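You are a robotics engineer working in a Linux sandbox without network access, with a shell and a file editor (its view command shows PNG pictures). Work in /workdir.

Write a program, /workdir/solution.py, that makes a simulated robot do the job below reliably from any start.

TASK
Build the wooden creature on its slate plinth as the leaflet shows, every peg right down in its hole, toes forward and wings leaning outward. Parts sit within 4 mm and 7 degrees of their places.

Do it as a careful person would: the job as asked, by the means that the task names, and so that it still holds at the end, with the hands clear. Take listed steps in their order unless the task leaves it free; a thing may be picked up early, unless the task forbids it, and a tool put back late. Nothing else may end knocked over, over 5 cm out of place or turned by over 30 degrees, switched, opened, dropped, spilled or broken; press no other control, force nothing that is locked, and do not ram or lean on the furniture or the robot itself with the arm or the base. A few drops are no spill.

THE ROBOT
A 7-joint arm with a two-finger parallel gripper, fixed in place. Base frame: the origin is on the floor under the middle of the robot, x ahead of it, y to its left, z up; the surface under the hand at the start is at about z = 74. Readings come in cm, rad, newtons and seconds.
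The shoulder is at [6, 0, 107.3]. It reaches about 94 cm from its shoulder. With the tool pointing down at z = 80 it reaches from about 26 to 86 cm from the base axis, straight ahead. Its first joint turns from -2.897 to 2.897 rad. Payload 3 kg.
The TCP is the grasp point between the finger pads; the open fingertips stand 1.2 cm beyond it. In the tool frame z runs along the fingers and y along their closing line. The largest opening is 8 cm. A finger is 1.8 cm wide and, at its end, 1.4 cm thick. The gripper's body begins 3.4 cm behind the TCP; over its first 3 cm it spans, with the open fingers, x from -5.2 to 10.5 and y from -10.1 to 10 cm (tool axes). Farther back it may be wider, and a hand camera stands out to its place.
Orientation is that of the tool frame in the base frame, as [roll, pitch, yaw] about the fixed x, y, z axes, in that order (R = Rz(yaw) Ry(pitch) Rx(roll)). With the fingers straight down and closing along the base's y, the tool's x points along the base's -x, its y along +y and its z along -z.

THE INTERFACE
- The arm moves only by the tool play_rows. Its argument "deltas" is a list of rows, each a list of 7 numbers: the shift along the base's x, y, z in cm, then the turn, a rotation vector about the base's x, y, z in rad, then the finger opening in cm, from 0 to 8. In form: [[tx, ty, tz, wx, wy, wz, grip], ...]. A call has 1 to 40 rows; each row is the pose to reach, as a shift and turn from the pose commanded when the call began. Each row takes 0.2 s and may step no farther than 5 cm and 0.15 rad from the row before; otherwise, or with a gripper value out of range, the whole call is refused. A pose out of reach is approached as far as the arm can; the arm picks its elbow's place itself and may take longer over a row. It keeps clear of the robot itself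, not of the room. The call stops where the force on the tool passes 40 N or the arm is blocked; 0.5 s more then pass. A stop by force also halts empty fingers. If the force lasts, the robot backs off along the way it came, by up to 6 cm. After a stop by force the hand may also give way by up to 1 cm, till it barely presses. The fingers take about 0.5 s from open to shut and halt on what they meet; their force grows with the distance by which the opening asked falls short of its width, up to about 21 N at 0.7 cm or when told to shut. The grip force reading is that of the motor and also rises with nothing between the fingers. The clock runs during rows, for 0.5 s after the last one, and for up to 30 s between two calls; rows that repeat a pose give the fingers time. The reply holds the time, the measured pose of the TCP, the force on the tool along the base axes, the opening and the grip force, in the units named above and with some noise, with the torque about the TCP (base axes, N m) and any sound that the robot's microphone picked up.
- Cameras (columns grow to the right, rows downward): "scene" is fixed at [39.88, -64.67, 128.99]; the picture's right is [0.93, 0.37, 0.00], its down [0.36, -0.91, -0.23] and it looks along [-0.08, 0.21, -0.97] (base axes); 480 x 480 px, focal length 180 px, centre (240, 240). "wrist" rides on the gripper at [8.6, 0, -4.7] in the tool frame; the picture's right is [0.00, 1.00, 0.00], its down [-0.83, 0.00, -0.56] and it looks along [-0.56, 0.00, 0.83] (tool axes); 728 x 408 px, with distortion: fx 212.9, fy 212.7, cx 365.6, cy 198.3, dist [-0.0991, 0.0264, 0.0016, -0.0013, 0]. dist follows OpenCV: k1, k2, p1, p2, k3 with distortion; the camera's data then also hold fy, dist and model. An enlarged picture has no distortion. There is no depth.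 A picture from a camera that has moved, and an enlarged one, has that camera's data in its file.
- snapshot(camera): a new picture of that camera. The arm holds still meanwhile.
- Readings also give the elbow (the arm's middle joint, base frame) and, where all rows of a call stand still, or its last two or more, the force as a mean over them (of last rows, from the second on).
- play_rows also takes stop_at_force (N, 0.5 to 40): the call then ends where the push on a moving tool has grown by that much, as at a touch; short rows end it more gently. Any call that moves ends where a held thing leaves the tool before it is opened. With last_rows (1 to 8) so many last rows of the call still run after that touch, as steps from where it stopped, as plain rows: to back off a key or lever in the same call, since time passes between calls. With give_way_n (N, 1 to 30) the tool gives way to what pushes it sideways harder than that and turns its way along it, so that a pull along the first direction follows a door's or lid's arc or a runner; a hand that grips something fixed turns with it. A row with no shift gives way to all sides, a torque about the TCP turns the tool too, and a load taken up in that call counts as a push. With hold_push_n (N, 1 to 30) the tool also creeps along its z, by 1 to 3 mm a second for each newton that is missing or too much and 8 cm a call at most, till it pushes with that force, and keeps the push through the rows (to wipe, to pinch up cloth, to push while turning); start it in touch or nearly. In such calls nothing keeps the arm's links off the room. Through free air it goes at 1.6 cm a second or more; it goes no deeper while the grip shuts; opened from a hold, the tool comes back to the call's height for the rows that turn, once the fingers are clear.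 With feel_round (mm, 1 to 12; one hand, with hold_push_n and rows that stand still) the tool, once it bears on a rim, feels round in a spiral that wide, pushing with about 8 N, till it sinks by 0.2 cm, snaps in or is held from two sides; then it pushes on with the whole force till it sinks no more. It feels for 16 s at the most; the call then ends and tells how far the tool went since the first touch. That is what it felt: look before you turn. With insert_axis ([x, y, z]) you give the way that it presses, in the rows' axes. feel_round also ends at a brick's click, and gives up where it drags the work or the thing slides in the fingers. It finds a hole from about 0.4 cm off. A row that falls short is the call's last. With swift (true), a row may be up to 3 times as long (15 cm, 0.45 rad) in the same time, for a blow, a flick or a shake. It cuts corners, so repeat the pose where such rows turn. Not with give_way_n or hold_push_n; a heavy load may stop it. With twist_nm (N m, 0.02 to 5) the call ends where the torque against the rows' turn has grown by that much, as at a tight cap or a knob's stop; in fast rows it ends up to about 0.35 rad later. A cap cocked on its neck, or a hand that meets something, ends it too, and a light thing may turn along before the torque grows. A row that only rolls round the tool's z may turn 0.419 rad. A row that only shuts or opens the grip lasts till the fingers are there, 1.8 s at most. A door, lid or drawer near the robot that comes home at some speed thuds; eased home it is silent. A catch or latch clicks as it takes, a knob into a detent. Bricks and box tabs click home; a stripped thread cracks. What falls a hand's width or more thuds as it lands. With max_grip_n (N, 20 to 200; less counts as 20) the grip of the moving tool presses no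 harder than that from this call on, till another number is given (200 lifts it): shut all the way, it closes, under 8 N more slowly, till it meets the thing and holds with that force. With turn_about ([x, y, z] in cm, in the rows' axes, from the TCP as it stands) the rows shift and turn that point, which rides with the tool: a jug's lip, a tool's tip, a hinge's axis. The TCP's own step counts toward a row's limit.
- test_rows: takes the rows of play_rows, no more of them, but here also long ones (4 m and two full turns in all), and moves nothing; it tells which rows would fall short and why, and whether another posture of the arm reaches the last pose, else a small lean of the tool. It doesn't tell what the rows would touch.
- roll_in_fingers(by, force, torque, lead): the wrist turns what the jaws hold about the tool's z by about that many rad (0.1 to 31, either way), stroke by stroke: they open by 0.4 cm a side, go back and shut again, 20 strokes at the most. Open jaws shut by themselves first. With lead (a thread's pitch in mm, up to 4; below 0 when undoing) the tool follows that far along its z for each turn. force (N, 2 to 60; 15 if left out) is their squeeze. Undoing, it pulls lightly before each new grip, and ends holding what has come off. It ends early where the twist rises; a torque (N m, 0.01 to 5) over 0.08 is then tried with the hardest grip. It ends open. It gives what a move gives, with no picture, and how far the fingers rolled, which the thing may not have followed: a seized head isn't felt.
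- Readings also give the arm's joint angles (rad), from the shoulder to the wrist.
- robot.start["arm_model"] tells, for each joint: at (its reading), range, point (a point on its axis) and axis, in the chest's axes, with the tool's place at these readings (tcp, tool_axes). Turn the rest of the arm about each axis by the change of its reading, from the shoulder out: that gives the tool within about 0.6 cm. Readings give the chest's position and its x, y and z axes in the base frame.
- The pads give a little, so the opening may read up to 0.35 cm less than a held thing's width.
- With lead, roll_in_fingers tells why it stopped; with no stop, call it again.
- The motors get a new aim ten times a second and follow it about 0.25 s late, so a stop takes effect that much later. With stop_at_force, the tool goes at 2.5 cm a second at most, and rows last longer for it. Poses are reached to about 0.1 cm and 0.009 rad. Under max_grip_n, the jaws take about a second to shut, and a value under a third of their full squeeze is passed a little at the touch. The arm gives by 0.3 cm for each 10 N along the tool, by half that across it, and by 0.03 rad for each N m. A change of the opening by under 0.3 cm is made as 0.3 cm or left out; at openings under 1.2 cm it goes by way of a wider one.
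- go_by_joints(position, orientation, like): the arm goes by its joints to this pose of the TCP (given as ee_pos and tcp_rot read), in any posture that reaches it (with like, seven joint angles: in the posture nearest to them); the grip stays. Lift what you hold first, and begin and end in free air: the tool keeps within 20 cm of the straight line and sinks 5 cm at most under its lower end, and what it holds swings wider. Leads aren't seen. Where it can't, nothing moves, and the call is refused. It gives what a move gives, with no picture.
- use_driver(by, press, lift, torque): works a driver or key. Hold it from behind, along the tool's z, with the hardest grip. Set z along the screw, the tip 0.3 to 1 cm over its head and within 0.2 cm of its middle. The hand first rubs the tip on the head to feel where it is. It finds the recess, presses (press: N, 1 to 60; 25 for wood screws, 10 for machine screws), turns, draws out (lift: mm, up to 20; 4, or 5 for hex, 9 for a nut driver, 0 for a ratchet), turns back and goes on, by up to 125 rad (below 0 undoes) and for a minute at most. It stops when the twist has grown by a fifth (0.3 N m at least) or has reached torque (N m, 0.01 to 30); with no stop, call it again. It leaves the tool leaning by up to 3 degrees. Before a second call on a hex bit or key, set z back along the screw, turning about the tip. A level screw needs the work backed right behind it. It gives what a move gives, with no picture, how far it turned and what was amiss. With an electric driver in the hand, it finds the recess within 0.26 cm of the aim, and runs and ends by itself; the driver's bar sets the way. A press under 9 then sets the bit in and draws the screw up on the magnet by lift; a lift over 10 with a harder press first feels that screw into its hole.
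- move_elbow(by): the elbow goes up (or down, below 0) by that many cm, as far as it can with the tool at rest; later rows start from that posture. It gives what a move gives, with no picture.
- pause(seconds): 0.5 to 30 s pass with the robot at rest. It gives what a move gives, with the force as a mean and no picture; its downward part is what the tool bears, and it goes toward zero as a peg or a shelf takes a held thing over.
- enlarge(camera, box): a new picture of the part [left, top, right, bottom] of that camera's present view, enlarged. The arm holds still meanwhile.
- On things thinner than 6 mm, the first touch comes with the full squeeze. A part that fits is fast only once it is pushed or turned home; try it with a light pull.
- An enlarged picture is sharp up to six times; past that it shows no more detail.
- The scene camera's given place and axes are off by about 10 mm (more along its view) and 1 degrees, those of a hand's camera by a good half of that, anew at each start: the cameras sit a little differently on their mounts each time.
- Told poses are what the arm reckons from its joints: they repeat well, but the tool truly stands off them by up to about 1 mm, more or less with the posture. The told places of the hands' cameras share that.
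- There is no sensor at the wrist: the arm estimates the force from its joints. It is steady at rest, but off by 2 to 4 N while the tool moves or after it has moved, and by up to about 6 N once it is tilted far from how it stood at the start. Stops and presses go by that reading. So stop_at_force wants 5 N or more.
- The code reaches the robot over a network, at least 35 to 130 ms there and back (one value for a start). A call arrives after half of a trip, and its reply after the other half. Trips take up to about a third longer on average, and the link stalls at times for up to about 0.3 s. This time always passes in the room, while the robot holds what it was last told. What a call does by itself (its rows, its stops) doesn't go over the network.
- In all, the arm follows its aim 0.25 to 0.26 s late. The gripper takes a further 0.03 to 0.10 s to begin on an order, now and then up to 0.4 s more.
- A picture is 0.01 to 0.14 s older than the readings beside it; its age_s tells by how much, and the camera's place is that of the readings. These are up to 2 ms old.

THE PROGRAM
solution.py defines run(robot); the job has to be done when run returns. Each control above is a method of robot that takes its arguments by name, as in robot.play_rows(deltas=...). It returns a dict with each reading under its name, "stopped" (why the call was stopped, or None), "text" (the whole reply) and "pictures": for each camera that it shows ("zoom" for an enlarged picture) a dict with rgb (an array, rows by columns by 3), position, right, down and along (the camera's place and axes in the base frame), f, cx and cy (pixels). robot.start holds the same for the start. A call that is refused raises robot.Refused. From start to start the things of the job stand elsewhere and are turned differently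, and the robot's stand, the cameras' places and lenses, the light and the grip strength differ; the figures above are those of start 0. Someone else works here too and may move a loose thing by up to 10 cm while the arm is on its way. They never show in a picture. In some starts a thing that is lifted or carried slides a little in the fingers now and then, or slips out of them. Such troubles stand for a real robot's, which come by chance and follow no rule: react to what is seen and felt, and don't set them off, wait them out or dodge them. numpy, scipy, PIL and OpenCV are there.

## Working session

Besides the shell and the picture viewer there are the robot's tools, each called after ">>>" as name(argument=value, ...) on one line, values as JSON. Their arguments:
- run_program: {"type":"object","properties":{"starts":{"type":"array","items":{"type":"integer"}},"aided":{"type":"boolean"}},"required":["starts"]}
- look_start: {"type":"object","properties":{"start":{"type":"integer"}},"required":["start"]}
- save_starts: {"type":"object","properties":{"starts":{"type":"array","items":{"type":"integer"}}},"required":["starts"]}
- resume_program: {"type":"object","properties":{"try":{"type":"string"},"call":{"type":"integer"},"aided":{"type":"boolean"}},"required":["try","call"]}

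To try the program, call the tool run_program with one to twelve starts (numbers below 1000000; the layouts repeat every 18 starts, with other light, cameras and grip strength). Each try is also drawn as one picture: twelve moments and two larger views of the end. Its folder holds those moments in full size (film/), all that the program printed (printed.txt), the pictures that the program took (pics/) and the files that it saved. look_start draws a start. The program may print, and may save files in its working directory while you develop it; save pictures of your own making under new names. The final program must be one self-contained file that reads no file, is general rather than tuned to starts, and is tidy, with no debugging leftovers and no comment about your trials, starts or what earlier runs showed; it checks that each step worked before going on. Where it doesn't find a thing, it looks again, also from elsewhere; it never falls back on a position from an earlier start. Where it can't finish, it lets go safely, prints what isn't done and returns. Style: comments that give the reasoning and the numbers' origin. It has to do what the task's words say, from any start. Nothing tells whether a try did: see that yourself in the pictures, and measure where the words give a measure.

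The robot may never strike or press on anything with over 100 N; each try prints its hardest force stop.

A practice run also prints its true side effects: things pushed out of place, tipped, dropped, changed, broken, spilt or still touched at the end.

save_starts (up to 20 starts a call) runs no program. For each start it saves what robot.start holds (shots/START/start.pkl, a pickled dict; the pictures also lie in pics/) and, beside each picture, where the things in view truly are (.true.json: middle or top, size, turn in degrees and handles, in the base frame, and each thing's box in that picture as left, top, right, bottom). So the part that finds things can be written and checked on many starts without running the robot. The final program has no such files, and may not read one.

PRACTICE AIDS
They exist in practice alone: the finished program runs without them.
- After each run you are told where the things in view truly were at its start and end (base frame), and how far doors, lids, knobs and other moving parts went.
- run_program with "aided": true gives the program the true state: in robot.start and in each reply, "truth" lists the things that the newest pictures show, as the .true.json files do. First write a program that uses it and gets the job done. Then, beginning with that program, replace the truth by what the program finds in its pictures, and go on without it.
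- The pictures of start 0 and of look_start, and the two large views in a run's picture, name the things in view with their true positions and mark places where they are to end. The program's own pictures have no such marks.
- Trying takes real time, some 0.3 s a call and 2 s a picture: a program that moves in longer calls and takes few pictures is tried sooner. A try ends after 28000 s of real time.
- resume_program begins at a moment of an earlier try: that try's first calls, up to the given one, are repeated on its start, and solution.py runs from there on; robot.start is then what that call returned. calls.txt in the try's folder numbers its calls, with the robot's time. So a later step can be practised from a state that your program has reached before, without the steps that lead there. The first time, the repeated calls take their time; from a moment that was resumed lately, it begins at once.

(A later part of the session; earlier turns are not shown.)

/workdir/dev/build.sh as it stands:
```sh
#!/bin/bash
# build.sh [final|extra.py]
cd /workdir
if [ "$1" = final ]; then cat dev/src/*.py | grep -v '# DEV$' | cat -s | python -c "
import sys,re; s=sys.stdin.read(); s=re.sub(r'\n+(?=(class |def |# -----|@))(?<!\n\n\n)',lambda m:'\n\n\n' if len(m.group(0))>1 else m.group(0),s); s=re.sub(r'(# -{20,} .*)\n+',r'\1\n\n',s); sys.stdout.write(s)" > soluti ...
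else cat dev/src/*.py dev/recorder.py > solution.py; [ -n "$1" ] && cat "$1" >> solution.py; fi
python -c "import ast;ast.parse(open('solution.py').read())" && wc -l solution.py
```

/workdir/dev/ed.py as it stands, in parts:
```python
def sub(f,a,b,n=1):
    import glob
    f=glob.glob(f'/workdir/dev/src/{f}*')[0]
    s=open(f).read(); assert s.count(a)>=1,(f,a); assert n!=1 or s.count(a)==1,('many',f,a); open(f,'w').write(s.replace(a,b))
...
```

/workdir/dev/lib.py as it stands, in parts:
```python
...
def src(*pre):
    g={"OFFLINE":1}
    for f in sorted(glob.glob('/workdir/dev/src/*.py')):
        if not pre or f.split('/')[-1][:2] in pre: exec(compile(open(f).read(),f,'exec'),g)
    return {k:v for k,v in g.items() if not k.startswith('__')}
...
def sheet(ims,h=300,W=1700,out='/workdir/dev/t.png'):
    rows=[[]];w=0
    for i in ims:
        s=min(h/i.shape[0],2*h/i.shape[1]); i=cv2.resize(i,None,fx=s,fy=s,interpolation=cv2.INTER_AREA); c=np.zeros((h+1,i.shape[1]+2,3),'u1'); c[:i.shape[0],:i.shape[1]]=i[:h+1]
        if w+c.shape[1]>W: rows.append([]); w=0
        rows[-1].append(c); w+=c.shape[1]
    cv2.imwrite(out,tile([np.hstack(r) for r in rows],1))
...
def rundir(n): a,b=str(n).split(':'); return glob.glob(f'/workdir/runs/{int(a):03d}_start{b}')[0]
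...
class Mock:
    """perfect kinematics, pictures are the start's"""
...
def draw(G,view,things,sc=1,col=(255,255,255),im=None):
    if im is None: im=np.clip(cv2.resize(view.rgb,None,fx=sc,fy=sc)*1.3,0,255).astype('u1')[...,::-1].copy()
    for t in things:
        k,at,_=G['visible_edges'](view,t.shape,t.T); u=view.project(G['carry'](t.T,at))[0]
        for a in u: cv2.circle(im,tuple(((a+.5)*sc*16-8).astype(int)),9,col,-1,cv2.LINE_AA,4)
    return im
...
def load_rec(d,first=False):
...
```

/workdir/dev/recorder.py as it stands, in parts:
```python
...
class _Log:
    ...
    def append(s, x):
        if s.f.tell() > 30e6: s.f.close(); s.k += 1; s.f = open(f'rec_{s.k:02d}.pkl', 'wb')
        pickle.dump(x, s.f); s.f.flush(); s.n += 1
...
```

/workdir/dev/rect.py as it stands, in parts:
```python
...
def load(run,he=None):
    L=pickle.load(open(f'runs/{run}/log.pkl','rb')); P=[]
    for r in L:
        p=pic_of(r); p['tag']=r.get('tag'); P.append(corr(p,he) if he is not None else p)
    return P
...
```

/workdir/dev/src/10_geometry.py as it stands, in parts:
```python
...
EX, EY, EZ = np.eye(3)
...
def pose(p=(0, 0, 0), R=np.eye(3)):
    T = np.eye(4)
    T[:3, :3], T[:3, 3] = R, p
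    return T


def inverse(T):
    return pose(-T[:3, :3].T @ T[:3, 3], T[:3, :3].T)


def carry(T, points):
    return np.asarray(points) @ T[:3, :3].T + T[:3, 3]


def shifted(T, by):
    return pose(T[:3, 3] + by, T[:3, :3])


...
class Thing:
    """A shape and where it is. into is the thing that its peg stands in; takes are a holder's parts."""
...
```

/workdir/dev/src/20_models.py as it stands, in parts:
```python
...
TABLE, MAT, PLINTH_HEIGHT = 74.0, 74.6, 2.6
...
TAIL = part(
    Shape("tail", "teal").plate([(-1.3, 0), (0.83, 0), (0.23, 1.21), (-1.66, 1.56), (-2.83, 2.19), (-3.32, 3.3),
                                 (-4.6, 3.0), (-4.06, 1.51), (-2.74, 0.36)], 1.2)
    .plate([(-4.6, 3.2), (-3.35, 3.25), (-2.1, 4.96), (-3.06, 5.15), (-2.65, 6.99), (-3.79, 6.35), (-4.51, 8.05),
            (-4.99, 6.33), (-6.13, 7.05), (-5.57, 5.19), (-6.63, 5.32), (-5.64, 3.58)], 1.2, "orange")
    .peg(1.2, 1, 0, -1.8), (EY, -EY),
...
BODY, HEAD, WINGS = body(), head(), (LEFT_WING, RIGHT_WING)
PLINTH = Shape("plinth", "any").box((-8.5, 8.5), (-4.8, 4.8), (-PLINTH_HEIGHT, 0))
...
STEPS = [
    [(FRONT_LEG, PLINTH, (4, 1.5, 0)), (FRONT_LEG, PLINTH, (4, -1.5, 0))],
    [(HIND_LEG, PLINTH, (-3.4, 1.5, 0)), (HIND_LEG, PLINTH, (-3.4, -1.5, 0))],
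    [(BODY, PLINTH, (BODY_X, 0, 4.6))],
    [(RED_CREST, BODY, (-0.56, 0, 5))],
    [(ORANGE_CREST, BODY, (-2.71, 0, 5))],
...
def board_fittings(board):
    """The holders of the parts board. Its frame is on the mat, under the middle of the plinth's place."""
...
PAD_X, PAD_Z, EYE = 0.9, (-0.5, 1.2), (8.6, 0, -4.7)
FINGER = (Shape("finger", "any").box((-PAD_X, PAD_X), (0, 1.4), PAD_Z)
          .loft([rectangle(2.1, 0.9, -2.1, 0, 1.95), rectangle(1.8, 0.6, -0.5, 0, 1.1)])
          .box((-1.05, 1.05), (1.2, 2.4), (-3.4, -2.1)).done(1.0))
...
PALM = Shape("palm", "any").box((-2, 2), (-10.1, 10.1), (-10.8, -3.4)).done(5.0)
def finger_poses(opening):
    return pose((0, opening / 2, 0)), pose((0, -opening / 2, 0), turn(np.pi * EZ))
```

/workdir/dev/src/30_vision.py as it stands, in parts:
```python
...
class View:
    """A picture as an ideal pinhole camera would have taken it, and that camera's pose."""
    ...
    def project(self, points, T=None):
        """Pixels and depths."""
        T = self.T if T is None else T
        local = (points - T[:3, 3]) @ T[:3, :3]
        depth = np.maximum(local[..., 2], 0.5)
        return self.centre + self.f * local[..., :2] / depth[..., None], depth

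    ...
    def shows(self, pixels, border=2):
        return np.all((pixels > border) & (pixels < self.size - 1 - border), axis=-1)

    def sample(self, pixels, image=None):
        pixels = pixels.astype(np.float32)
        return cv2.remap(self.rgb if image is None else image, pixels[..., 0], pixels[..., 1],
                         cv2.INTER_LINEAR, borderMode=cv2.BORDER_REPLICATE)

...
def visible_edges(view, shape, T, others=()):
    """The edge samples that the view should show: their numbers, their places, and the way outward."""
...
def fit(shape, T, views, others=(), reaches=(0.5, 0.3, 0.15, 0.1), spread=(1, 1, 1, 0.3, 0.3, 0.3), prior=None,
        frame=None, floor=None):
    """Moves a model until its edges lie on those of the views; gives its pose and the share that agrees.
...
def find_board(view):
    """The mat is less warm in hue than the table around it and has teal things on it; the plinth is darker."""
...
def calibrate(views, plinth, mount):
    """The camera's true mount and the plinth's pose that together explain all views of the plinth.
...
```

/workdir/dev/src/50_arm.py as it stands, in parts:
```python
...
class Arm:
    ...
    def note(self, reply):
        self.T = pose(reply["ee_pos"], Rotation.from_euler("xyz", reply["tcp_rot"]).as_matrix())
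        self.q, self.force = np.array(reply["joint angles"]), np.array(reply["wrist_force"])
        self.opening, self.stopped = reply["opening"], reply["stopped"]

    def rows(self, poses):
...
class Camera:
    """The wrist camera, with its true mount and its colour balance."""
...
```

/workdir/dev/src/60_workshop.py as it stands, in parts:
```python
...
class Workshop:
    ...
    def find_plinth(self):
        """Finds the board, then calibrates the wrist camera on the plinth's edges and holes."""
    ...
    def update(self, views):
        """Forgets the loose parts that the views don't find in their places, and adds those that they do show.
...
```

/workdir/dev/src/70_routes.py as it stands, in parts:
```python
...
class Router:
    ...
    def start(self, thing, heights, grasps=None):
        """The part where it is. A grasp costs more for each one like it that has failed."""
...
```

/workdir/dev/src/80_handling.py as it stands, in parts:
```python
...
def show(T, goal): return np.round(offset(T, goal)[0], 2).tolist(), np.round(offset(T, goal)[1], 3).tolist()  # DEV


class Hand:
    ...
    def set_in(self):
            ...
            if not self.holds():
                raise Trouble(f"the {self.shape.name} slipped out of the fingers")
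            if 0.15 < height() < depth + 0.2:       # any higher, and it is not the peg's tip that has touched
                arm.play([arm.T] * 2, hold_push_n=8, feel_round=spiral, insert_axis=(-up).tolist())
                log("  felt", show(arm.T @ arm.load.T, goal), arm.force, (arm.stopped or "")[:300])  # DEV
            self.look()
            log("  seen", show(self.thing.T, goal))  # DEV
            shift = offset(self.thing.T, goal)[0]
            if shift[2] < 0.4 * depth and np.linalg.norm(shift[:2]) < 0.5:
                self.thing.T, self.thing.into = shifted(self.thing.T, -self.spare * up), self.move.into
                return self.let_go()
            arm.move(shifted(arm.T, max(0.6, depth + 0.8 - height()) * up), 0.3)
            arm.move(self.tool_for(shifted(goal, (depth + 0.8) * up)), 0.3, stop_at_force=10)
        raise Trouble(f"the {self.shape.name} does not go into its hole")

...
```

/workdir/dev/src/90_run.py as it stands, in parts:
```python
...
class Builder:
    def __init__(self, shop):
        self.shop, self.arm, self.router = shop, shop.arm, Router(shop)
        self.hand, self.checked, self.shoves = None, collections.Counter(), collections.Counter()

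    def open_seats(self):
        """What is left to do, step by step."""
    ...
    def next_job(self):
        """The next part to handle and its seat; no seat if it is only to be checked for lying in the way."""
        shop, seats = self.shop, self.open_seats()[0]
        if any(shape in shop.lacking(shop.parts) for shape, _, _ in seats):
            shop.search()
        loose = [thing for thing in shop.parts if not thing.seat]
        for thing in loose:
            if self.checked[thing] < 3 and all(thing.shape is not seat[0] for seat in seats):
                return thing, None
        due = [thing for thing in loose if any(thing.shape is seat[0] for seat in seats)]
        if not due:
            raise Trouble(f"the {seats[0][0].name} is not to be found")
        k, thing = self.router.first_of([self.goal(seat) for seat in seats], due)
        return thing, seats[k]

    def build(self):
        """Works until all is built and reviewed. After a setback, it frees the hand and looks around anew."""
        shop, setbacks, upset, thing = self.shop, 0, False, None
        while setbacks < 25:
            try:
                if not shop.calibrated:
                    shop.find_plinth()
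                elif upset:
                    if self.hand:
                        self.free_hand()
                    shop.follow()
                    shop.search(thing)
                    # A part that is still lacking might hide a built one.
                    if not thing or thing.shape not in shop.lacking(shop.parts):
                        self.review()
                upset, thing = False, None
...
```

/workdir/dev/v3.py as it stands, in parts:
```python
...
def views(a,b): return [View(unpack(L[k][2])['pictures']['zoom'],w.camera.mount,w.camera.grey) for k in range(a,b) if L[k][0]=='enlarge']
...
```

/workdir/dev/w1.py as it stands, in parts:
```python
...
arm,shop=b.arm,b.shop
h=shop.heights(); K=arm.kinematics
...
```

```bash
cd /workdir; sed -n '/^class Move/,$p' dev/src/40_planning.py | head -70; sed -n '/^class Grasps/,/^def rough_grasps/p' dev/src/40_planning.py | head -90; sed -n 98,112p dev/src/20_models.py; head -30 runs/054_start416/calls.txt | tr '\n' ';'; ls -la runs/054_start416/ ; ls -la runs/054_start416/pics/551_zoom.png; ls runs/054_start416/pics | wc -l
```

```text
class Move:
    """The cheapest grasp that suits two stations. The cost takes in the move itself, and what is to follow."""

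    def __init__(self, here, there, onward=0.0):
        grasps = here.grasps
        costs = 2.5 + grasps.costs + here.costs + there.costs + onward
        k = costs.argmin()
        self.cost, self.width, self.firm, self.into = costs[k], grasps.widths[k], grasps.firm, there.into
        self.risk = grasps.costs[k] + here.costs[k] if np.isfinite(self.cost) else np.inf       # of the taking alone
        self.on_part = inverse(here.T) @ here.tools[k]
        self.goal = there.tools[k] @ inverse(self.on_part)
        self.dev = f"{self.cost:.1f} p{grasps.dev_pinches[k]} w{self.width:.1f} g{grasps.costs[k]:.1f} t{np.degrees(np.arccos(-here.tools[k][2, 2].clip(-1, 1))):.0f}/{np.degrees(np.arccos(-there.tools[k][2, 2].clip(-1, 1))):.0f} c{here.costs[k]:.1f}/{there.costs[k]:.1f} {there.into.shape.name if there.into else 'table'}"  # DEV


def cheapest(moves):
    return min(moves, key=lambda move: move.cost)


def costs_onward(stops, goal):
    """For each stop, the cost of the way from it to the goal, by up to two other stops."""
    rest = {stop: Move(stop, goal).cost for stop in stops}
    for _ in range(2):
        rest = {stop: min([rest[stop]] + [Move(stop, on, rest[on]).cost for on in stops if rest[on] < rest[stop]])
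                for stop in stops}
    return rest
class Grasps:
    """Ways to hold a part: the tool's poses in the part's frame, with widths and costs.

    Firm grasps square the part up between the pads; the others will do to shift it, but not to build it in.
    Grasps of the same way differ by a small shift only.
    """

    def __init__(self, found, firm):
        self.poses, self.widths, self.costs, ways = map(np.array, zip(*found))
        self.ways, self.firm = np.unique(ways, axis=0, return_inverse=True)[1].ravel(), firm
        self.dev_pinches = ways[:, 0]  # DEV


def pad_places(skin, width):
    """Places of the pads about a pinch, with how poor their hold is there. The skin is in the tool's frame."""
    _, y, z = skin.T
    out = np.abs(y) - width / 2
    faces = [skin[(out > -0.09) & (side * y > 0)] for side in (1, -1)]
    proud, wide, high = skin[out > 0.07], skin[out > GAP - 0.1], skin[z < -2.9 + 0.3]
    for dx, dz in itertools.product((0, 0.25, -0.25, 0.5, -0.5, 0.75, -0.75), (0, -0.35, -0.6, -0.75, -0.9, -1.05)):
        def under_pad(points, margin, back=PAD_Z[0]):
            return ((np.abs(points[:, 0] - dx) < PAD_X + margin) & (points[:, 2] - dz < PAD_Z[1] + margin)
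                    & (points[:, 2] - dz > back - margin))
        rise, aside = dz - high[:, 2], high[:, 0] - dx
        # The part keeps 0.5 cm from the palm, the box on one side of it, and the camera and its bracket on the other.
        headroom = np.array([np.inf, 3.8, 2.9, 5.5, 4.3])[np.digitize(aside, (-5.7, -2.5, 2.5, 6.6))]
        if under_pad(proud, 0.08).any() or under_pad(wide, 0.08, -9).any() or np.any(rise > headroom):
            continue
        # The pads' corners count less: there the hold depends on how well the part was located.
        area = min(under_pad(f, 0).sum() + under_pad(f, -0.2).sum() for f in faces) * 0.12 ** 2 / 2
        if area > 0.15:
            yield (dx, 0, dz), 0.55 / (area + 0.1) + 0.3 * np.hypot(dx, dz + 0.35)


@functools.lru_cache(maxsize=None)
def firm_grasps(shape):
    """The pads on each of the part's pinches, coming from all round."""
    skin, found = shape.skin(0.12), []
    for pinch, (centre, line, cost) in enumerate(shape.pinches):
        across = (skin - centre) @ line
        near = np.linalg.norm(np.cross(skin - centre, line), axis=1) < 0.35
        low, high = across[near].min(), across[near].max()
        centre, width = centre + line * (low + high) / 2, high - low
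        first = unit(np.cross(line, np.cross(line, EZ if abs(line[2]) < 0.9 else EY)))
        # A push on the peg tries to turn the part about the closing line, which only friction resists.
        cost += 0.3 * abs(np.cross(centre, EZ) @ line)
        for step, side in itertools.product(range(48), (1, -1)):
            approach = turn(line * step * np.pi / 24) @ first
            T = pose(centre, np.c_[np.cross(side * line, approach), side * line, approach])
            # A wing that the camera sees edge-on, or a leg end-on, can't be measured in the fingers.
            sight = unit(carry(T, EYE) - centre)
            blind = ((shape in WINGS) * ramp(-abs(sight @ shape.pinches[0][1]), -0.45, -0.2)
                     + (shape in (FRONT_LEG, HIND_LEG)) * 2 * ramp(sight[2], 0.965, 0.995))
            found += [(T @ pose(shift), width, cost + poor + blind, (pinch, step, side))
                      for shift, poor in pad_places(carry(inverse(T), skin), width)]
    return Grasps(found, True)


def holding_places(skin, cell=0.1):
    """Tries the pads all over a part, whose skin is given in the tool's axes; gives places, widths and costs.

    They hold where the two spots that they touch lie opposite, the part does not taper much there,
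    and it lies well within the pads: with less than 0.35 cm of overlap, they ride up over its edge.
    """
    low = skin[:, ::2].min(0) - 1.3
    cells = np.round((skin[:, ::2] - low) / cell).astype(int)
    size, pad = cells.max(0) + 14, np.ones((19, 18))        # rows run along the tool's x, columns along its z
    flat, touches, spots, taper, bulge, shallow = np.ravel_multi_index(cells.T, size), [], [], 0, 0, False
    for y in (skin[:, 1], -skin[:, 1]):
        relief = np.full(size.prod(), y.min() - 1)
        np.maximum.at(relief, flat, y)
        relief = np.float32(relief.reshape(size))
        touch = cv2.dilate(relief, pad, anchor=(5, 9))
        weight = np.exp((y - y.max()) / 0.05)
        total, x, z = (cv2.sepFilter2D(np.bincount(flat, weight * v, size.prod()).reshape(size), -1, pad[0], pad[:, 0],
                                       anchor=(5, 9), borderType=cv2.BORDER_CONSTANT)
                       for v in (1, skin[:, 0], skin[:, 2]))
        touches.append(touch)
        spots.append(np.stack([x, z]) / (total + 1e-300))
        # How the touch changes if the pad is 0.3 cm off, and what the pad has to pass on its way in.
        taper = np.maximum(taper, cv2.morphologyEx(touch, cv2.MORPH_GRADIENT, np.ones((7, 5))))
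        bulge = np.maximum(bulge, np.maximum.accumulate(touch, 1) - touch)
        shallow = shallow | np.array([touch - cv2.dilate(relief, pad[2:-2, :-short], anchor=(5, 7)) > 0.2
                                      for short in (4, 5, 7)])
    width = sum(touches)
    skew = np.linalg.norm(spots[0] - spots[1], axis=0) / np.maximum(width, 0.1)
    good = (width > 0.5) & (width < 8 - 2 * GAP) & (taper < 0.35) & (skew < 0.35) & (bulge < 0.1) & ~shallow[0]
    i, j = np.nonzero(good[:, :round((1.3 + 2.9) / cell)])  # any deeper, and the part would meet the palm
    places = np.c_[low[0] + i * cell, (touches[0] - touches[1])[i, j] / 2, low[1] + j * cell]
    flaws = 4 * taper[i, j] + 3 * skew[i, j] + 0.4 * shallow[1:, i, j].sum(0)
                                  (np.vstack([rectangle(0.65, 2.43, 0, 0.98), rectangle(0.75, 2.5, 1.55, 1.8),
                                              rectangle(0.65, 2.15, 3.2, 2.38)]), "pale")]
TAIL = part(
    Shape("tail", "teal").plate([(-1.3, 0), (0.83, 0), (0.23, 1.21), (-1.66, 1.56), (-2.83, 2.19), (-3.32, 3.3),
                                 (-4.6, 3.0), (-4.06, 1.51), (-2.74, 0.36)], 1.2)
    .plate([(-4.6, 3.2), (-3.35, 3.25), (-2.1, 4.96), (-3.06, 5.15), (-2.65, 6.99), (-3.79, 6.35), (-4.51, 8.05),
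            (-4.99, 6.33), (-6.13, 7.05), (-5.57, 5.19), (-6.63, 5.32), (-5.64, 3.58)], 1.2, "orange")
    .peg(1.2, 1, 0, -1.8), (EY, -EY),
    [((-0.5, 0, 0.8), EY, 0), ((-1.8, 0, 1.0), EY, 0.2), ((-3.5, 0, 2.3), EY, 0.3), ((-4.1, 0, 3.2), EX, 1),
     ((-4.2, 0, 4.6), EY, 7)], 1.8)     # the last resort: jaws that shut on the plume's spikes may jolt the whole board
# Jaws that shut on the red crest's faces while it stands in its holder may jolt the board, so its edges come first.
RED_CREST = crest("red crest", "red", [(-0.98, 0), (0.98, 0), (0.8, 1.33), (0.04, 2.48), (-0.86, 3.18), (-1.17, 1.38)],
                  peg=1.4, rake=8.7, by_faces=2.2, by_edges=0)
ORANGE_CREST = crest("orange crest", "orange",
                     [(-0.73, 0), (0.73, 0), (0.66, 0.92), (0.06, 1.73), (-0.61, 2.2), (-0.81, 1.06)],
1 1.1 s test_rows;2 4.5 s play_rows;3 5.3 s move_elbow;4 5.4 s enlarge;5 5.8 s test_rows;6 7.6 s play_rows;7 8.8 s move_elbow;8 8.9 s enlarge;9 9.2 s test_rows;10 11.4 s play_rows;11 11.5 s enlarge;12 11.8 s test_rows;13 13.6 s play_rows;14 13.7 s enlarge;15 14.0 s test_rows;16 17.6 s play_rows;17 17.7 s enlarge;18 18.0 s test_rows;19 19.8 s play_rows;20 19.9 s enlarge;21 20.2 s test_rows;22 25.8 s play_rows;23 27.1 s play_rows;24 28.0 s move_elbow;25 28.1 s enlarge;26 28.5 s test_rows;27 30.5 s play_rows;28 30.6 s enlarge;29 30.9 s test_rows;30 35.4 s play_rows;total 1916
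drwxr-xr-x   4 agent agent    4096 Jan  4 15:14 .
drwxr-xr-x 202 agent agent    4096 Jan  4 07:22 ..
-rw-r--r--   1 agent agent  311446 Jan  1  1970 calls.txt
drwxr-xr-x   2 agent agent    4096 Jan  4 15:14 film
-rw-r--r--   1 agent agent 1227559 Jan  1  1970 film.png
drwxr-xr-x   2 agent agent  249856 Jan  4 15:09 pics
-rw-r--r--   1 agent agent     406 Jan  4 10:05 printed.txt
-rw-r--r--   1 agent agent  146396 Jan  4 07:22 solution.py
-rw-r--r-- 1 agent agent 351568 Jan  1  1970 runs/054_start416/pics/551_zoom.png
6720
```

>>> save_starts(starts=[416])

```text
shots/416: start.pkl, pics/000_scene.true.json, pics/000_wrist.true.json
```

```bash
cd /workdir/dev; cat > k1.py <<'EOF'
from lib import *
import json,os
G=src(); globals().update(G)
D='/workdir/runs/054_start416/pics/'
def pic(k):
    d=json.load(open(D+f'{k:03d}_zoom.json')); d['rgb']=cv2.imread(D+f'{k:03d}_zoom.png')[...,::-1].copy(); return d
S=pickle.load(open('/workdir/shots/416/start.pkl','rb'))
R=Mock(416,G); arm=Arm(R); cam=Camera(arm)
board,score=find_board(View(S['pictures']['scene'])); print(score)
view=View(pic(5)); plinth,sc=find_plinth(view,shifted(board,PLINTH_HEIGHT*EZ),6)
mat = view.project(carry(plinth, np.stack(np.broadcast_arrays(np.arange(-18, 18.0)[:, None], np.arange(-14, -6.0), -PLINTH_HEIGHT), -1)))[0]
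grey=np.median(view.sample(mat, view.raw)[view.shows(mat)], 0); mount=np.eye(4); views=[]
for k in (5,9,13,16,20,23,29,32):
    view=View(pic(k),mount,grey)
    near, score = find_plinth(view, plinth, 2)
    near, agree = fit(PLINTH, near, [view], spread=(1, 1, 1, 0.02, 0.02, 0.1)); print(k,agree)
    if agree>.4:
        views.append((view, inverse(view.T) @ near)); mount, plinth = calibrate(views, plinth, mount)
print(mount,plinth)
pickle.dump((mount,plinth,grey,cam.told),open('/tmp/c416.pkl','wb'))
EOF
time PYTHONPATH=. python k1.py
cat > k2.py <<'EOF'
from lib import *
import json,os
G=src(); globals().update(G)
D='/workdir/runs/054_start416/pics/'
def pic(k):
    d=json.load(open(D+f'{k:03d}_zoom.json')); d['rgb']=cv2.imread(D+f'{k:03d}_zoom.png')[...,::-1].copy(); return d
mount,plinth,grey,told=pickle.load(open('/tmp/c416.pkl','rb'))
def V(k,op):
    v=View(pic(k),mount,grey); T=v.told@inverse(told); v.blockers=[Thing(PALM,T)]+[Thing(FINGER,T@F) for F in finger_poses(op)]; return v,T
board=shifted(plinth,-PLINTH_HEIGHT*EZ); H=next(h for h in board_fittings(board) if TAIL in h.takes)
vs=[V(k,3)[0] for k in (522,528,532,539)]
T0,a=fit(TAIL,H.T,vs,[H],(.7,.4,.25,.15,.1),(0.2, 0.2, 0.07, 0.02, 0.02, 0.04),frame=H.T); print('in holder',a,show(T0,H.T))
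body=Thing(BODY,plinth@pose(STEPS[2][0][2])); goal=body.T@pose((-4.65,0,5))
v,T=V(548,1.1); load=inverse(shifted(T,-2.6*EZ))@T0; print('tool in part',inverse(load)); print('eye',carry(inverse(load),EYE))
ims=[]; cur=load
for k in (548,551,560,563,568,571):
    v,T=V(k,1.1); P=T@cur
    F,a=fit(TAIL,P,[v],[],(0.25, 0.15, 0.1),(0.1, 0.04, 0.1, 0.015, 0.025, 0.015),frame=T)
    print(k,'blind',show(T@load,goal),'fit',round(a,2),show(F,goal),'n',len(visible_edges(v,TAIL,P,[])[0]))
    B,b=fit(BODY,body.T,[v],[Thing(TAIL,F)],(0.25, 0.15, 0.1),(0.1, 0.1, 0.07, 0.005, 0.005, 0.01),frame=goal); print('   body',round(b,2),show(B,body.T),len(visible_edges(v,BODY,body.T,[Thing(TAIL,F)])[0]))
    cur=inverse(T)@F
    im=draw(G,v,[Thing(TAIL,T@load),body],1.2); ims.append(draw(G,v,[Thing(TAIL,F)],1.2,(255,0,0),im)[:,200:680])
sheet(ims,480)
EOF
PYTHONPATH=. python k2.py
```

```text
Traceback (most recent call last):
  File "/workdir/dev/k1.py", line 1, in <module>
    from lib import *
  File "/workdir/dev/lib.py", line 8, in <module>
    import numpy as np, cv2
ModuleNotFoundError: No module named 'cv2'

real	0m0.131s
user	0m0.172s
sys	0m0.017s
Traceback (most recent call last):
  File "/workdir/dev/k2.py", line 1, in <module>
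    from lib import *
  File "/workdir/dev/lib.py", line 8, in <module>
    import numpy as np, cv2
ModuleNotFoundError: No module named 'cv2'
```

View /workdir/dev/t.png

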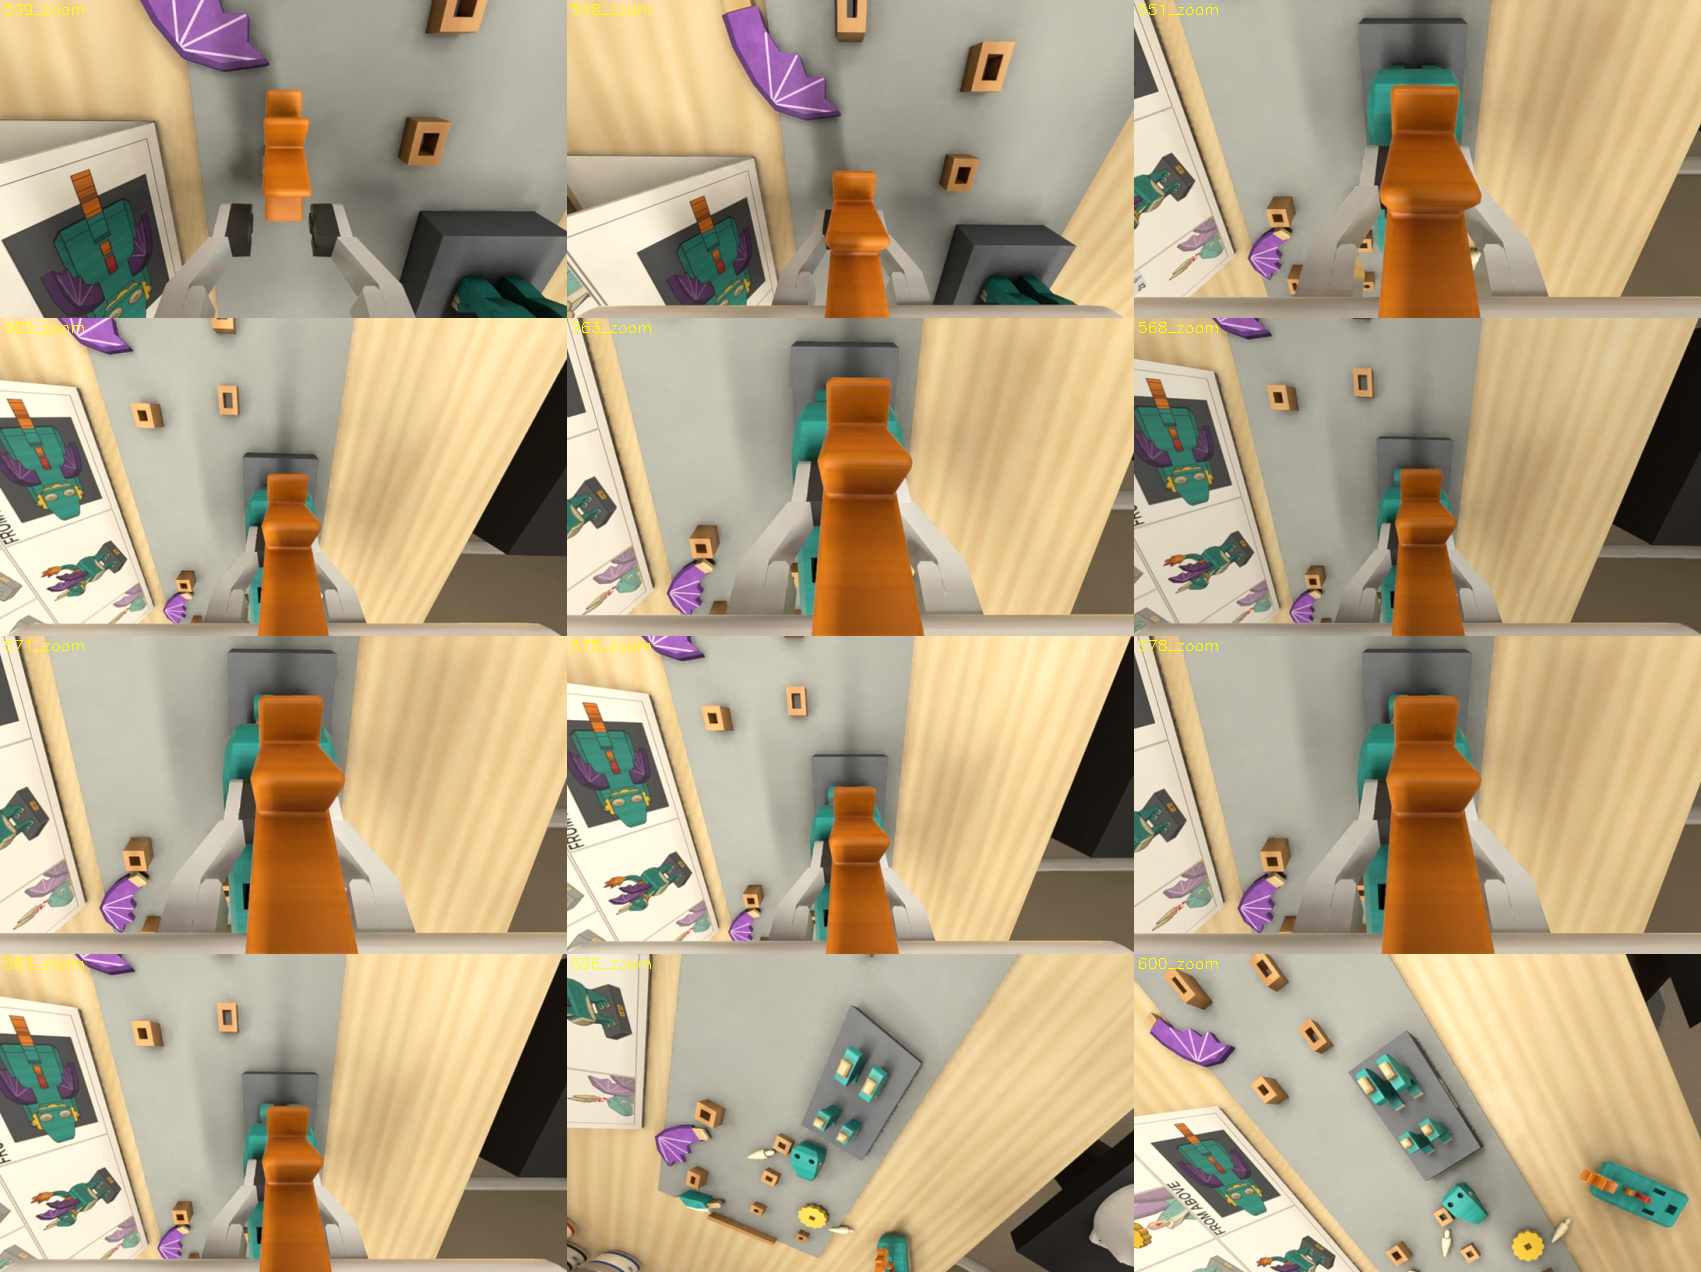

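```bash
cd /workdir/dev; time python k1.py && python k2.py
```

```text
1.0302495
5 0.8996138996138996
9 0.9980694980694981
13 0.8604206500956023
16 0.9888059701492538
20 0.9809976247030879
23 0.8595825426944972
29 0.9630390143737166
32 0.9788135593220338
[[ 1.     0.006  0.004 -0.34 ]
 [-0.006  1.    -0.006 -0.191]
 [-0.004  0.006  1.    -0.624]
 [ 0.     0.     0.     1.   ]] [[-0.001 -1.     0.    58.475]
 [ 1.    -0.001  0.    12.038]
 [ 0.     0.     1.    77.174]
 [ 0.     0.     0.     1.   ]]
in holder 0.8381344307270233 ([0.01, 0.02, 0.1], [0.002, 0.004, 0.003])
tool in part [[-0.965  0.001 -0.262 -0.791]
 [ 0.001  1.    -0.002 -0.055]
 [ 0.262 -0.002 -0.965  1.84 ]
 [ 0.     0.     0.     1.   ]]
eye [-7.858 -0.035  8.63 ]
548 blind ([-8.24, -16.48, -7.7], [0.002, 0.004, 0.003]) fit 1.0 ([-8.2, -16.46, -7.74], [0.015, 0.016, 0.008]) n 68
   body 0.0 ([0.0, 0.0, 0.0], [0.0, 0.0, 0.0]) 0
551 blind ([0.03, 0.04, 2.62], [0.006, -0.015, -0.005]) fit 1.0 ([0.07, 0.06, 2.59], [0.019, -0.004, 0.0]) n 64
   body 0.86 ([0.03, 0.03, 0.01], [-0.0, 0.0, 0.001]) 124
560 blind ([-0.66, 0.03, 0.36], [0.002, -0.012, 0.025]) fit 0.72 ([-0.64, 0.04, 0.32], [0.013, -0.027, 0.027]) n 64
   body 0.54 ([-0.08, 0.06, -0.01], [-0.001, 0.001, 0.014]) 97
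563 blind ([-0.11, 0.11, 2.69], [0.009, 0.043, 0.01]) fit 0.97 ([-0.08, 0.12, 2.62], [0.017, -0.0, 0.013]) n 68
   body 0.42 ([0.05, 0.05, 0.02], [0.0, -0.001, -0.001]) 85
568 blind ([1.45, -0.14, 1.13], [0.007, 0.048, 0.018]) fit 0.99 ([1.5, -0.14, 1.06], [0.013, 0.002, 0.022]) n 69
   body 0.19 ([0.03, -0.16, 0.03], [-0.0, -0.001, -0.009]) 137
571 blind ([1.08, -0.38, 2.67], [0.011, 0.051, 0.01]) fit 0.97 ([1.13, -0.39, 2.6], [0.015, 0.005, 0.015]) n 69
   body 0.07 ([-0.0, -0.04, -0.0], [-0.0, 0.0, 0.0]) 124
real	0m2.570s
user	0m3.641s
sys	0m0.102s
```

View /workdir/dev/t.png

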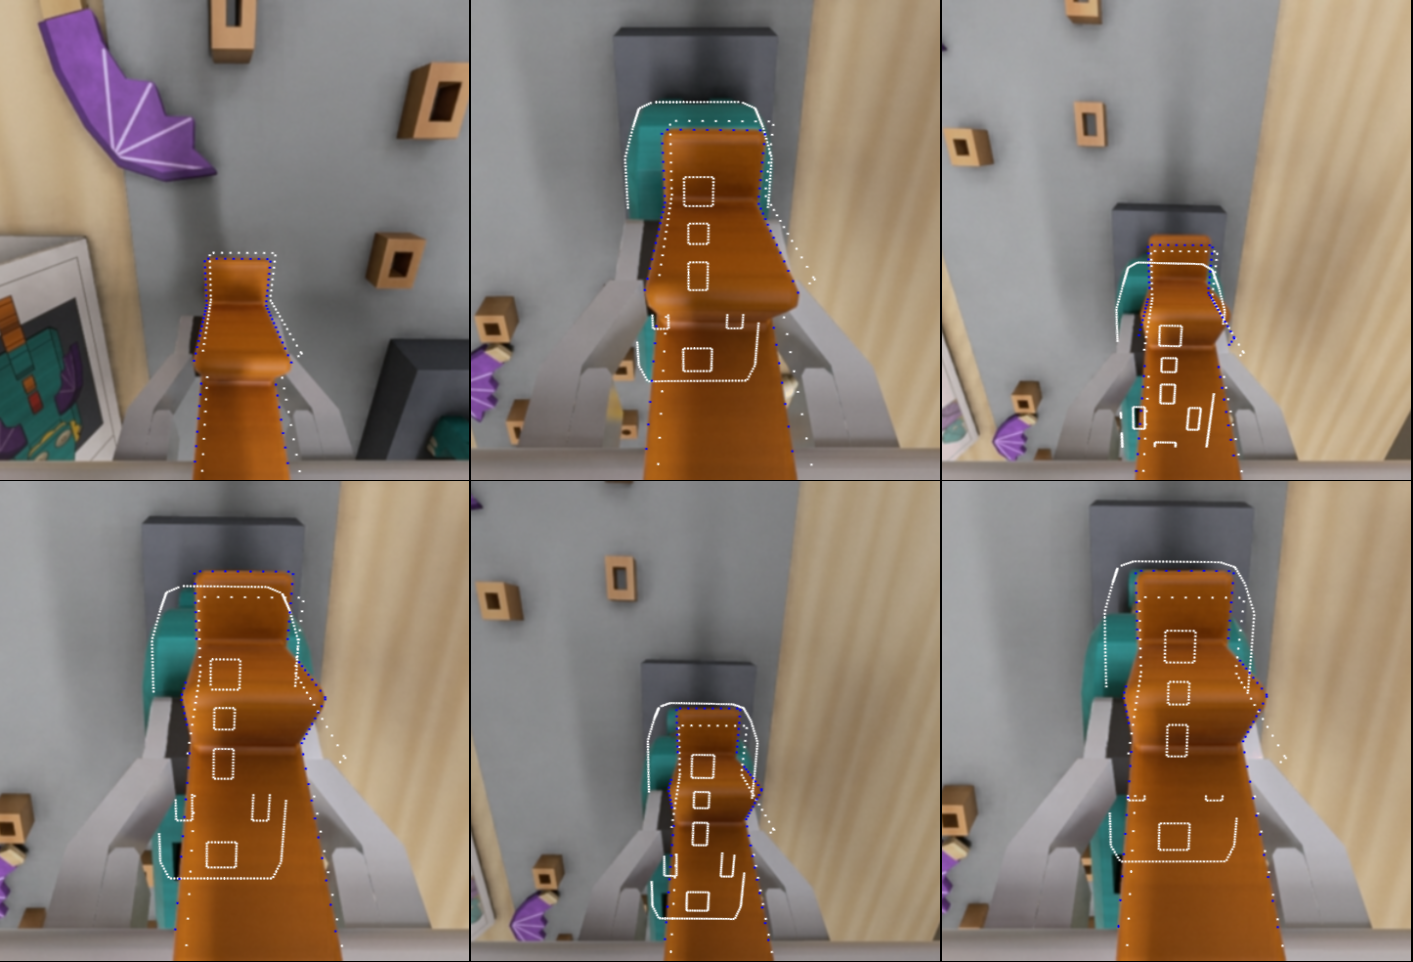

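```bash
cd /workdir; grep -h -A0 "felt" runs/0[345]*/log.txt | sed 's/  */ /g' | cut -c1-230 | awk '{print}' | tail -40; echo; for f in runs/0[345]*/log.txt; do awk -v f=$f '/MOVE/{m=$3" "$4} /  seen/{gsub(/[\[\](),]/," "); x=$3;y=$4;z=$5; if (sqrt(x*x+y*y)>0.35 || z>0.5) print f,m,$0}' $f; done | sed 's/  */ /g' | cut -c1-160 | head -60
```

```text
--
[84] felt ([-0.0, 0.06, 0.01], [-0.002, -0.007, 0.006]) [ 0.4 -2.1 -0.2] stopped in row 2: it sank and bears again, or is held from two sides; the commanded pose is now the measured one
--
[119] felt ([0.0, 0.01, 0.04], [-0.002, -0.001, 0.005]) [ 0.6 -1.3 0. ] stopped in row 2: it sank and bears again, or is held from two sides; the commanded pose is now the measured one
--
[146] felt ([-0.0, 0.06, 0.02], [-0.012, 0.001, -0.009]) [-0.3 -0.9 -0.1] stopped in row 2: it sank and bears again, or is held from two sides; the commanded pose is now the measured one
--
[180] felt ([0.03, 0.07, 0.01], [-0.008, -0.003, 0.007]) [-0.3 -2.2 -0.8] stopped in row 2: it sank and bears again, or is held from two sides; the commanded pose is now the measured one
--
[213] felt ([-0.02, 0.02, 0.02], [-0.007, -0.012, 0.002]) [ 0.3 -0.8 -1.6] stopped in row 2: it sank and bears again, or is held from two sides; the commanded pose is now the measured one
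--
[123] felt ([-0.0, 0.0, 0.03], [0.008, -0.011, 0.01]) [-17. 0.9 11.2] 
--
[155] felt ([0.01, 0.05, 0.03], [-0.005, -0.014, 0.012]) [-1.5 -1. 1.6] stopped in row 2: it sank and bears again, or is held from two sides; the commanded pose is now the measured one
--
[185] felt ([0.03, 0.02, 0.01], [-0.001, -0.013, 0.02]) [-2.8 1.7 7. ] 
--
[117] felt ([0.01, 0.06, 0.32], [0.0, -0.004, -0.006]) [-0.1 -0.3 -2.1] stopped in row 2: it sank and bears again, or is held from two sides; the commanded pose is now the measured one
--
[178] felt ([0.01, 0.08, 0.09], [-0.003, -0.009, 0.002]) [-0.7 0.6 2.3] stopped in row 2: it sank and bears again, or is held from two sides; the commanded pose is now the measured one
--
[213] felt ([-0.01, 0.04, -0.01], [-0.015, 0.003, -0.005]) [-0.9 0.2 2.4] stopped in row 2: it sank and bears again, or is held from two sides; the commanded pose is now the measured one
--
[201] felt ([-0.03, -0.0, 0.0], [-0.015, 0.0, -0.001]) [-0.9 -0.2 1.8] stopped in row 2: it sank and bears again, or is held from two sides; the commanded pose is now the measured one
--
[467] felt ([0.21, -0.01, 0.17], [-0.004, -0.001, -0.005]) [0.5 2.1 1.8] stopped in row 2: it sank and bears again, or is held from two sides; the commanded pose is now the measured one
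--
[607] felt ([0.01, 0.02, 0.06], [-0.011, -0.006, -0.027]) [-2.2 1.2 2.7] stopped in row 2: it sank and bears again, or is held from two sides; the commanded pose is now the measured one
--
[255] felt ([0.03, -0.02, 0.01], [-0.0, 0.0, 0.001]) [0.2 1.3 0.8] stopped in row 2: it sank and bears again, or is held from two sides; the commanded pose is now the measured one
--
[696] felt ([-0.03, -0.18, 1.29], [0.002, -0.003, -0.012]) [-0.6 0.9 8.4] 
--
[312] felt ([-0.11, 0.11, 0.05], [-0.017, -0.019, -0.023]) [-1.6 2.2 3.1] stopped in row 2: it sank and bears again, or is held from two sides; the commanded pose is now the measured one
--
[459] felt ([-0.11, -0.09, 0.26], [-0.001, -0.014, -0.003]) [ 1.1 -0.2 1.7] stopped in row 2: it sank and bears again, or is held from two sides; the commanded pose is now the measured one
--
[999] felt ([-0.19, 0.16, 0.19], [-0.007, 0.002, -0.001]) [2.7 1.2 9.4] 
--
[831] felt ([0.07, -0.17, 1.26], [0.009, -0.001, 0.034]) [-0.1 3.4 7.2] 

runs/031_start6/log.txt tail 3.8 143 seen -0.03 -0.12 2.07 0.005 0.005 0.006 
runs/031_start6/log.txt tail 3.8 153 seen -0.0 -0.06 2.0 -0.005 0.0 -0.005 
runs/032_start19/log.txt front leg 94 seen -0.07 -0.02 1.21 0.015 0.007 0.008 
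runs/032_start32/log.txt left wing 658 seen -0.36 -0.1 -0.12 -0.005 0.045 -0.01 
runs/032_start35/log.txt right wing 871 seen -0.43 0.98 1.84 0.301 -0.038 0.085 
runs/033_start44/log.txt right wing 788 seen 0.81 0.76 1.77 0.217 -0.005 0.071 
runs/033_start53/log.txt front leg 213 seen -0.07 0.18 1.23 0.017 -0.002 -0.0 
runs/038_start74/log.txt right wing 903 seen 0.04 1.28 1.64 0.39 -0.066 0.071 
runs/038_start77/log.txt front leg 210 seen 0.02 -0.21 1.2 0.0 0.001 0.002 
runs/039_start75/log.txt front leg 129 seen -0.14 0.21 0.6 0.012 -0.0 0.021 
runs/039_start75/log.txt front leg 323 seen 0.08 -0.18 1.25 0.003 0.003 0.019 
runs/039_start86/log.txt front leg 188 seen -0.04 0.31 1.22 0.113 -0.003 0.032 
runs/040_start106/log.txt right wing 803 seen -0.02 -0.03 1.59 -0.005 -0.021 0.049 
runs/040_start106/log.txt right wing 814 seen -0.45 0.18 1.32 -0.017 -0.037 0.062 
runs/040_start106/log.txt right wing 825 seen -0.66 -0.04 1.16 -0.011 -0.017 0.078 
runs/040_start106/log.txt right wing 832 seen -0.4 0.33 1.22 -0.01 -0.007 0.061 
runs/044_start217/log.txt neck 4.2 744 seen -0.12 0.55 1.82 0.11 0.015 0.058 
runs/045_start218/log.txt left wing 745 seen -0.55 0.03 -0.14 0.002 0.065 -0.015 
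runs/045_start218/log.txt left wing 755 seen -0.43 0.31 1.45 -0.017 -0.009 0.044 
runs/045_start218/log.txt left wing 763 seen -0.32 -0.19 -0.4 -0.007 0.014 -0.007 
runs/045_start218/log.txt right wing 848 seen -0.09 0.04 1.79 0.025 -0.027 0.055 
runs/045_start218/log.txt right wing 859 seen 0.01 1.11 1.91 0.144 0.0 0.016 
runs/045_start222/log.txt front leg 100 seen -0.1 0.14 0.76 0.0 0.0 -0.025 
runs/045_start222/log.txt front leg 111 seen 0.5 -0.23 1.22 -0.004 0.006 -0.02 
runs/046_start224/log.txt right wing 780 seen 0.06 1.23 1.78 0.312 -0.014 0.025 
runs/050_start302/log.txt right wing 697 seen -0.13 0.85 1.77 0.249 -0.021 0.062 
runs/050_start305/log.txt hind leg 351 seen 0.03 -0.11 2.6 0.013 -0.005 0.003 
runs/050_start305/log.txt hind leg 356 seen -0.01 -0.03 2.62 0.008 0.002 -0.005 
runs/050_start305/log.txt hind leg 361 seen 0.03 -0.12 2.61 -0.001 -0.001 -0.002 
runs/050_start305/log.txt hind leg 366 seen 0.01 -0.04 2.6 0.005 -0.002 -0.002 
runs/050_start305/log.txt hind leg 440 seen -0.14 0.14 2.65 0.051 -0.014 0.011 
runs/050_start305/log.txt hind leg 445 seen -0.04 0.03 2.63 0.01 -0.006 0.006 
runs/050_start305/log.txt hind leg 450 seen -0.11 -0.12 2.63 -0.002 0.001 -0.003 
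runs/050_start305/log.txt hind leg 455 seen -0.05 -0.0 2.62 0.019 -0.006 0.009 
runs/050_start305/log.txt hind leg 519 seen 0.11 0.13 2.61 0.047 -0.007 0.007 
runs/050_start305/log.txt hind leg 524 seen 0.09 0.15 2.59 0.055 -0.015 -0.001 
runs/050_start305/log.txt hind leg 529 seen -0.02 0.08 2.61 0.032 0.005 -0.007 
runs/050_start305/log.txt hind leg 534 seen 0.03 -0.05 2.6 0.005 -0.001 -0.0 
runs/050_start305/log.txt hind leg 602 seen -0.11 -0.06 2.61 0.008 0.002 0.001 
runs/050_start305/log.txt hind leg 607 seen -0.08 -0.06 2.62 -0.003 0.002 0.007 
runs/050_start305/log.txt hind leg 612 seen -0.05 -0.14 2.62 -0.007 -0.01 -0.009 
runs/050_start305/log.txt hind leg 617 seen -0.04 -0.09 2.62 -0.001 0.002 0.003 
runs/051_start305/log.txt right wing 832 seen -0.01 0.84 1.78 0.268 -0.017 0.107 
```

```bash
cd /workdir; for f in runs/0[345]*/printed.txt; do n=$(grep -c "not to be found" $f); [ $n -gt 0 ] && echo $f $n $(grep -c "creature is built" $f); done
cd dev; cat ed.py; cat > e.py <<'EOF'
from ed import *
sub('50', '''        self.opening, self.stopped = reply["opening"], reply["stopped"]
''', '''        self.opening, self.stopped, self.time = reply["opening"], reply["stopped"], reply["t"]
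''')
sub('80', '''            if shift[2] < 0.4 * depth and np.linalg.norm(shift[:2]) < 0.5:
''', '''            # To get this low beside its hole, a peg would have to be over 1 cm off. Less is the play of the creature,
            # and a peg that is pulled at while it is pressed aside may lift what bears it.
            if shift[2] < 0.4 * depth and np.linalg.norm(shift[:2]) < 1:
''')
sub('90', '''        self.hand, self.checked, self.shoves = None, collections.Counter(), collections.Counter()
''', '''        self.hand, self.checked, self.shoves = None, collections.Counter(), collections.Counter()
        self.vain_searches = 0
''')
sub('90', '''        if not due:
            raise''', '''        self.vain_searches = 0 if due else self.vain_searches + 1
        if not due:
            raise''')
sub('90', '''        """Works until all is built and reviewed. After a setback, it frees the hand and looks around anew."""
        shop, setbacks, upset, thing = self.shop, 0, False, None
        while setbacks < 25:
''', '''        """Works until all is built and reviewed. After a setback, it frees the hand and looks around anew.

        It gives up after many setbacks, when a part stays lost, or after some five times as long as the job takes.
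        """
        shop, setbacks, upset, thing = self.shop, 0, False, None
        while setbacks < 25 and self.vain_searches < 2 and self.arm.time < 6000:
''')
EOF
python e.py; python - <<'EOF'
import sys; sys.path.insert(0,'/workdir/dev')
from lib import *
import collections
L=load_rec(rundir('50:302')); c=collections.Counter((n,type(r.get('t')).__name__) for n,k,r in L if not isinstance(r,str)); print(c)
L=load_rec(rundir('45:215')); c=collections.Counter((n,type(r.get('t')).__name__) for n,k,r in L if not isinstance(r,str)); print(c)
EOF
```

```text
runs/033_start53/printed.txt 8 0
runs/046_start233/printed.txt 10 0
runs/054_start416/printed.txt 4 0
def sub(f,a,b,n=1):
    import glob
    f=glob.glob(f'/workdir/dev/src/{f}*')[0]
    s=open(f).read(); assert s.count(a)>=1,(f,a); assert n!=1 or s.count(a)==1,('many',f,a); open(f,'w').write(s.replace(a,b))
def cut(f,a,b,new):
    """replaces from the start of a up to the start of b"""
    import glob
    f=glob.glob(f'/workdir/dev/src/{f}*')[0]
    s=open(f).read(); assert s.count(a)==1,(f,a,s.count(a)); i=s.index(a); j=s.index(b,i+1) if b else len(s); open(f,'w').write(s[:i]+new+s[j:])
Counter({('play_rows', 'float'): 499, ('test_rows', 'NoneType'): 207, ('enlarge', 'NoneType'): 202, ('move_elbow', 'float'): 42, ('go_by_joints', 'float'): 9, ('start', 'float'): 1})
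Counter({('play_rows', 'float'): 521, ('test_rows', 'NoneType'): 224, ('enlarge', 'NoneType'): 221, ('move_elbow', 'float'): 60, ('go_by_joints', 'float'): 12, ('start', 'float'): 1})
```

```bash
cd /workdir/dev && ./build.sh final && python lint.py; awk 'length>120' ../solution.py | wc -l; diff ../solution.py final_052.py; cp ../solution.py final_055.py; df -h /workdir | tail -1
```

```text
2657 solution.py
unused def run
undefined top self
undefined top points
undefined top layer
undefined top cells
lines 2657 >120 0 >130 0 >140 0 120
0
1402c1402
<         self.opening, self.stopped, self.time = reply["opening"], reply["stopped"], reply["t"]
---
>         self.opening, self.stopped = reply["opening"], reply["stopped"]
2383,2385c2383
<             # To get this low beside its hole, a peg would have to be over 1 cm off. Less is the play of the creature,
<             # and a peg that is pulled at while it is pressed aside may lift what bears it.
<             if shift[2] < 0.4 * depth and np.linalg.norm(shift[:2]) < 1:
---
>             if shift[2] < 0.4 * depth and np.linalg.norm(shift[:2]) < 0.5:
2425d2422
<         self.vain_searches = 0
2593d2589
<         self.vain_searches = 0 if due else self.vain_searches + 1
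2600,2603c2596
<         """Works until all is built and reviewed. After a setback, it frees the hand and looks around anew.
< 
<         It gives up after many setbacks, when a part stays lost, or after some five times as long as the job takes.
<         """
---
>         """Works until all is built and reviewed. After a setback, it frees the hand and looks around anew."""
2605c2598
<         while setbacks < 25 and self.vain_searches < 2 and self.arm.time < 6000:
---
>         while setbacks < 25:
/dev/vda        252G   15G   67G  19% /
```

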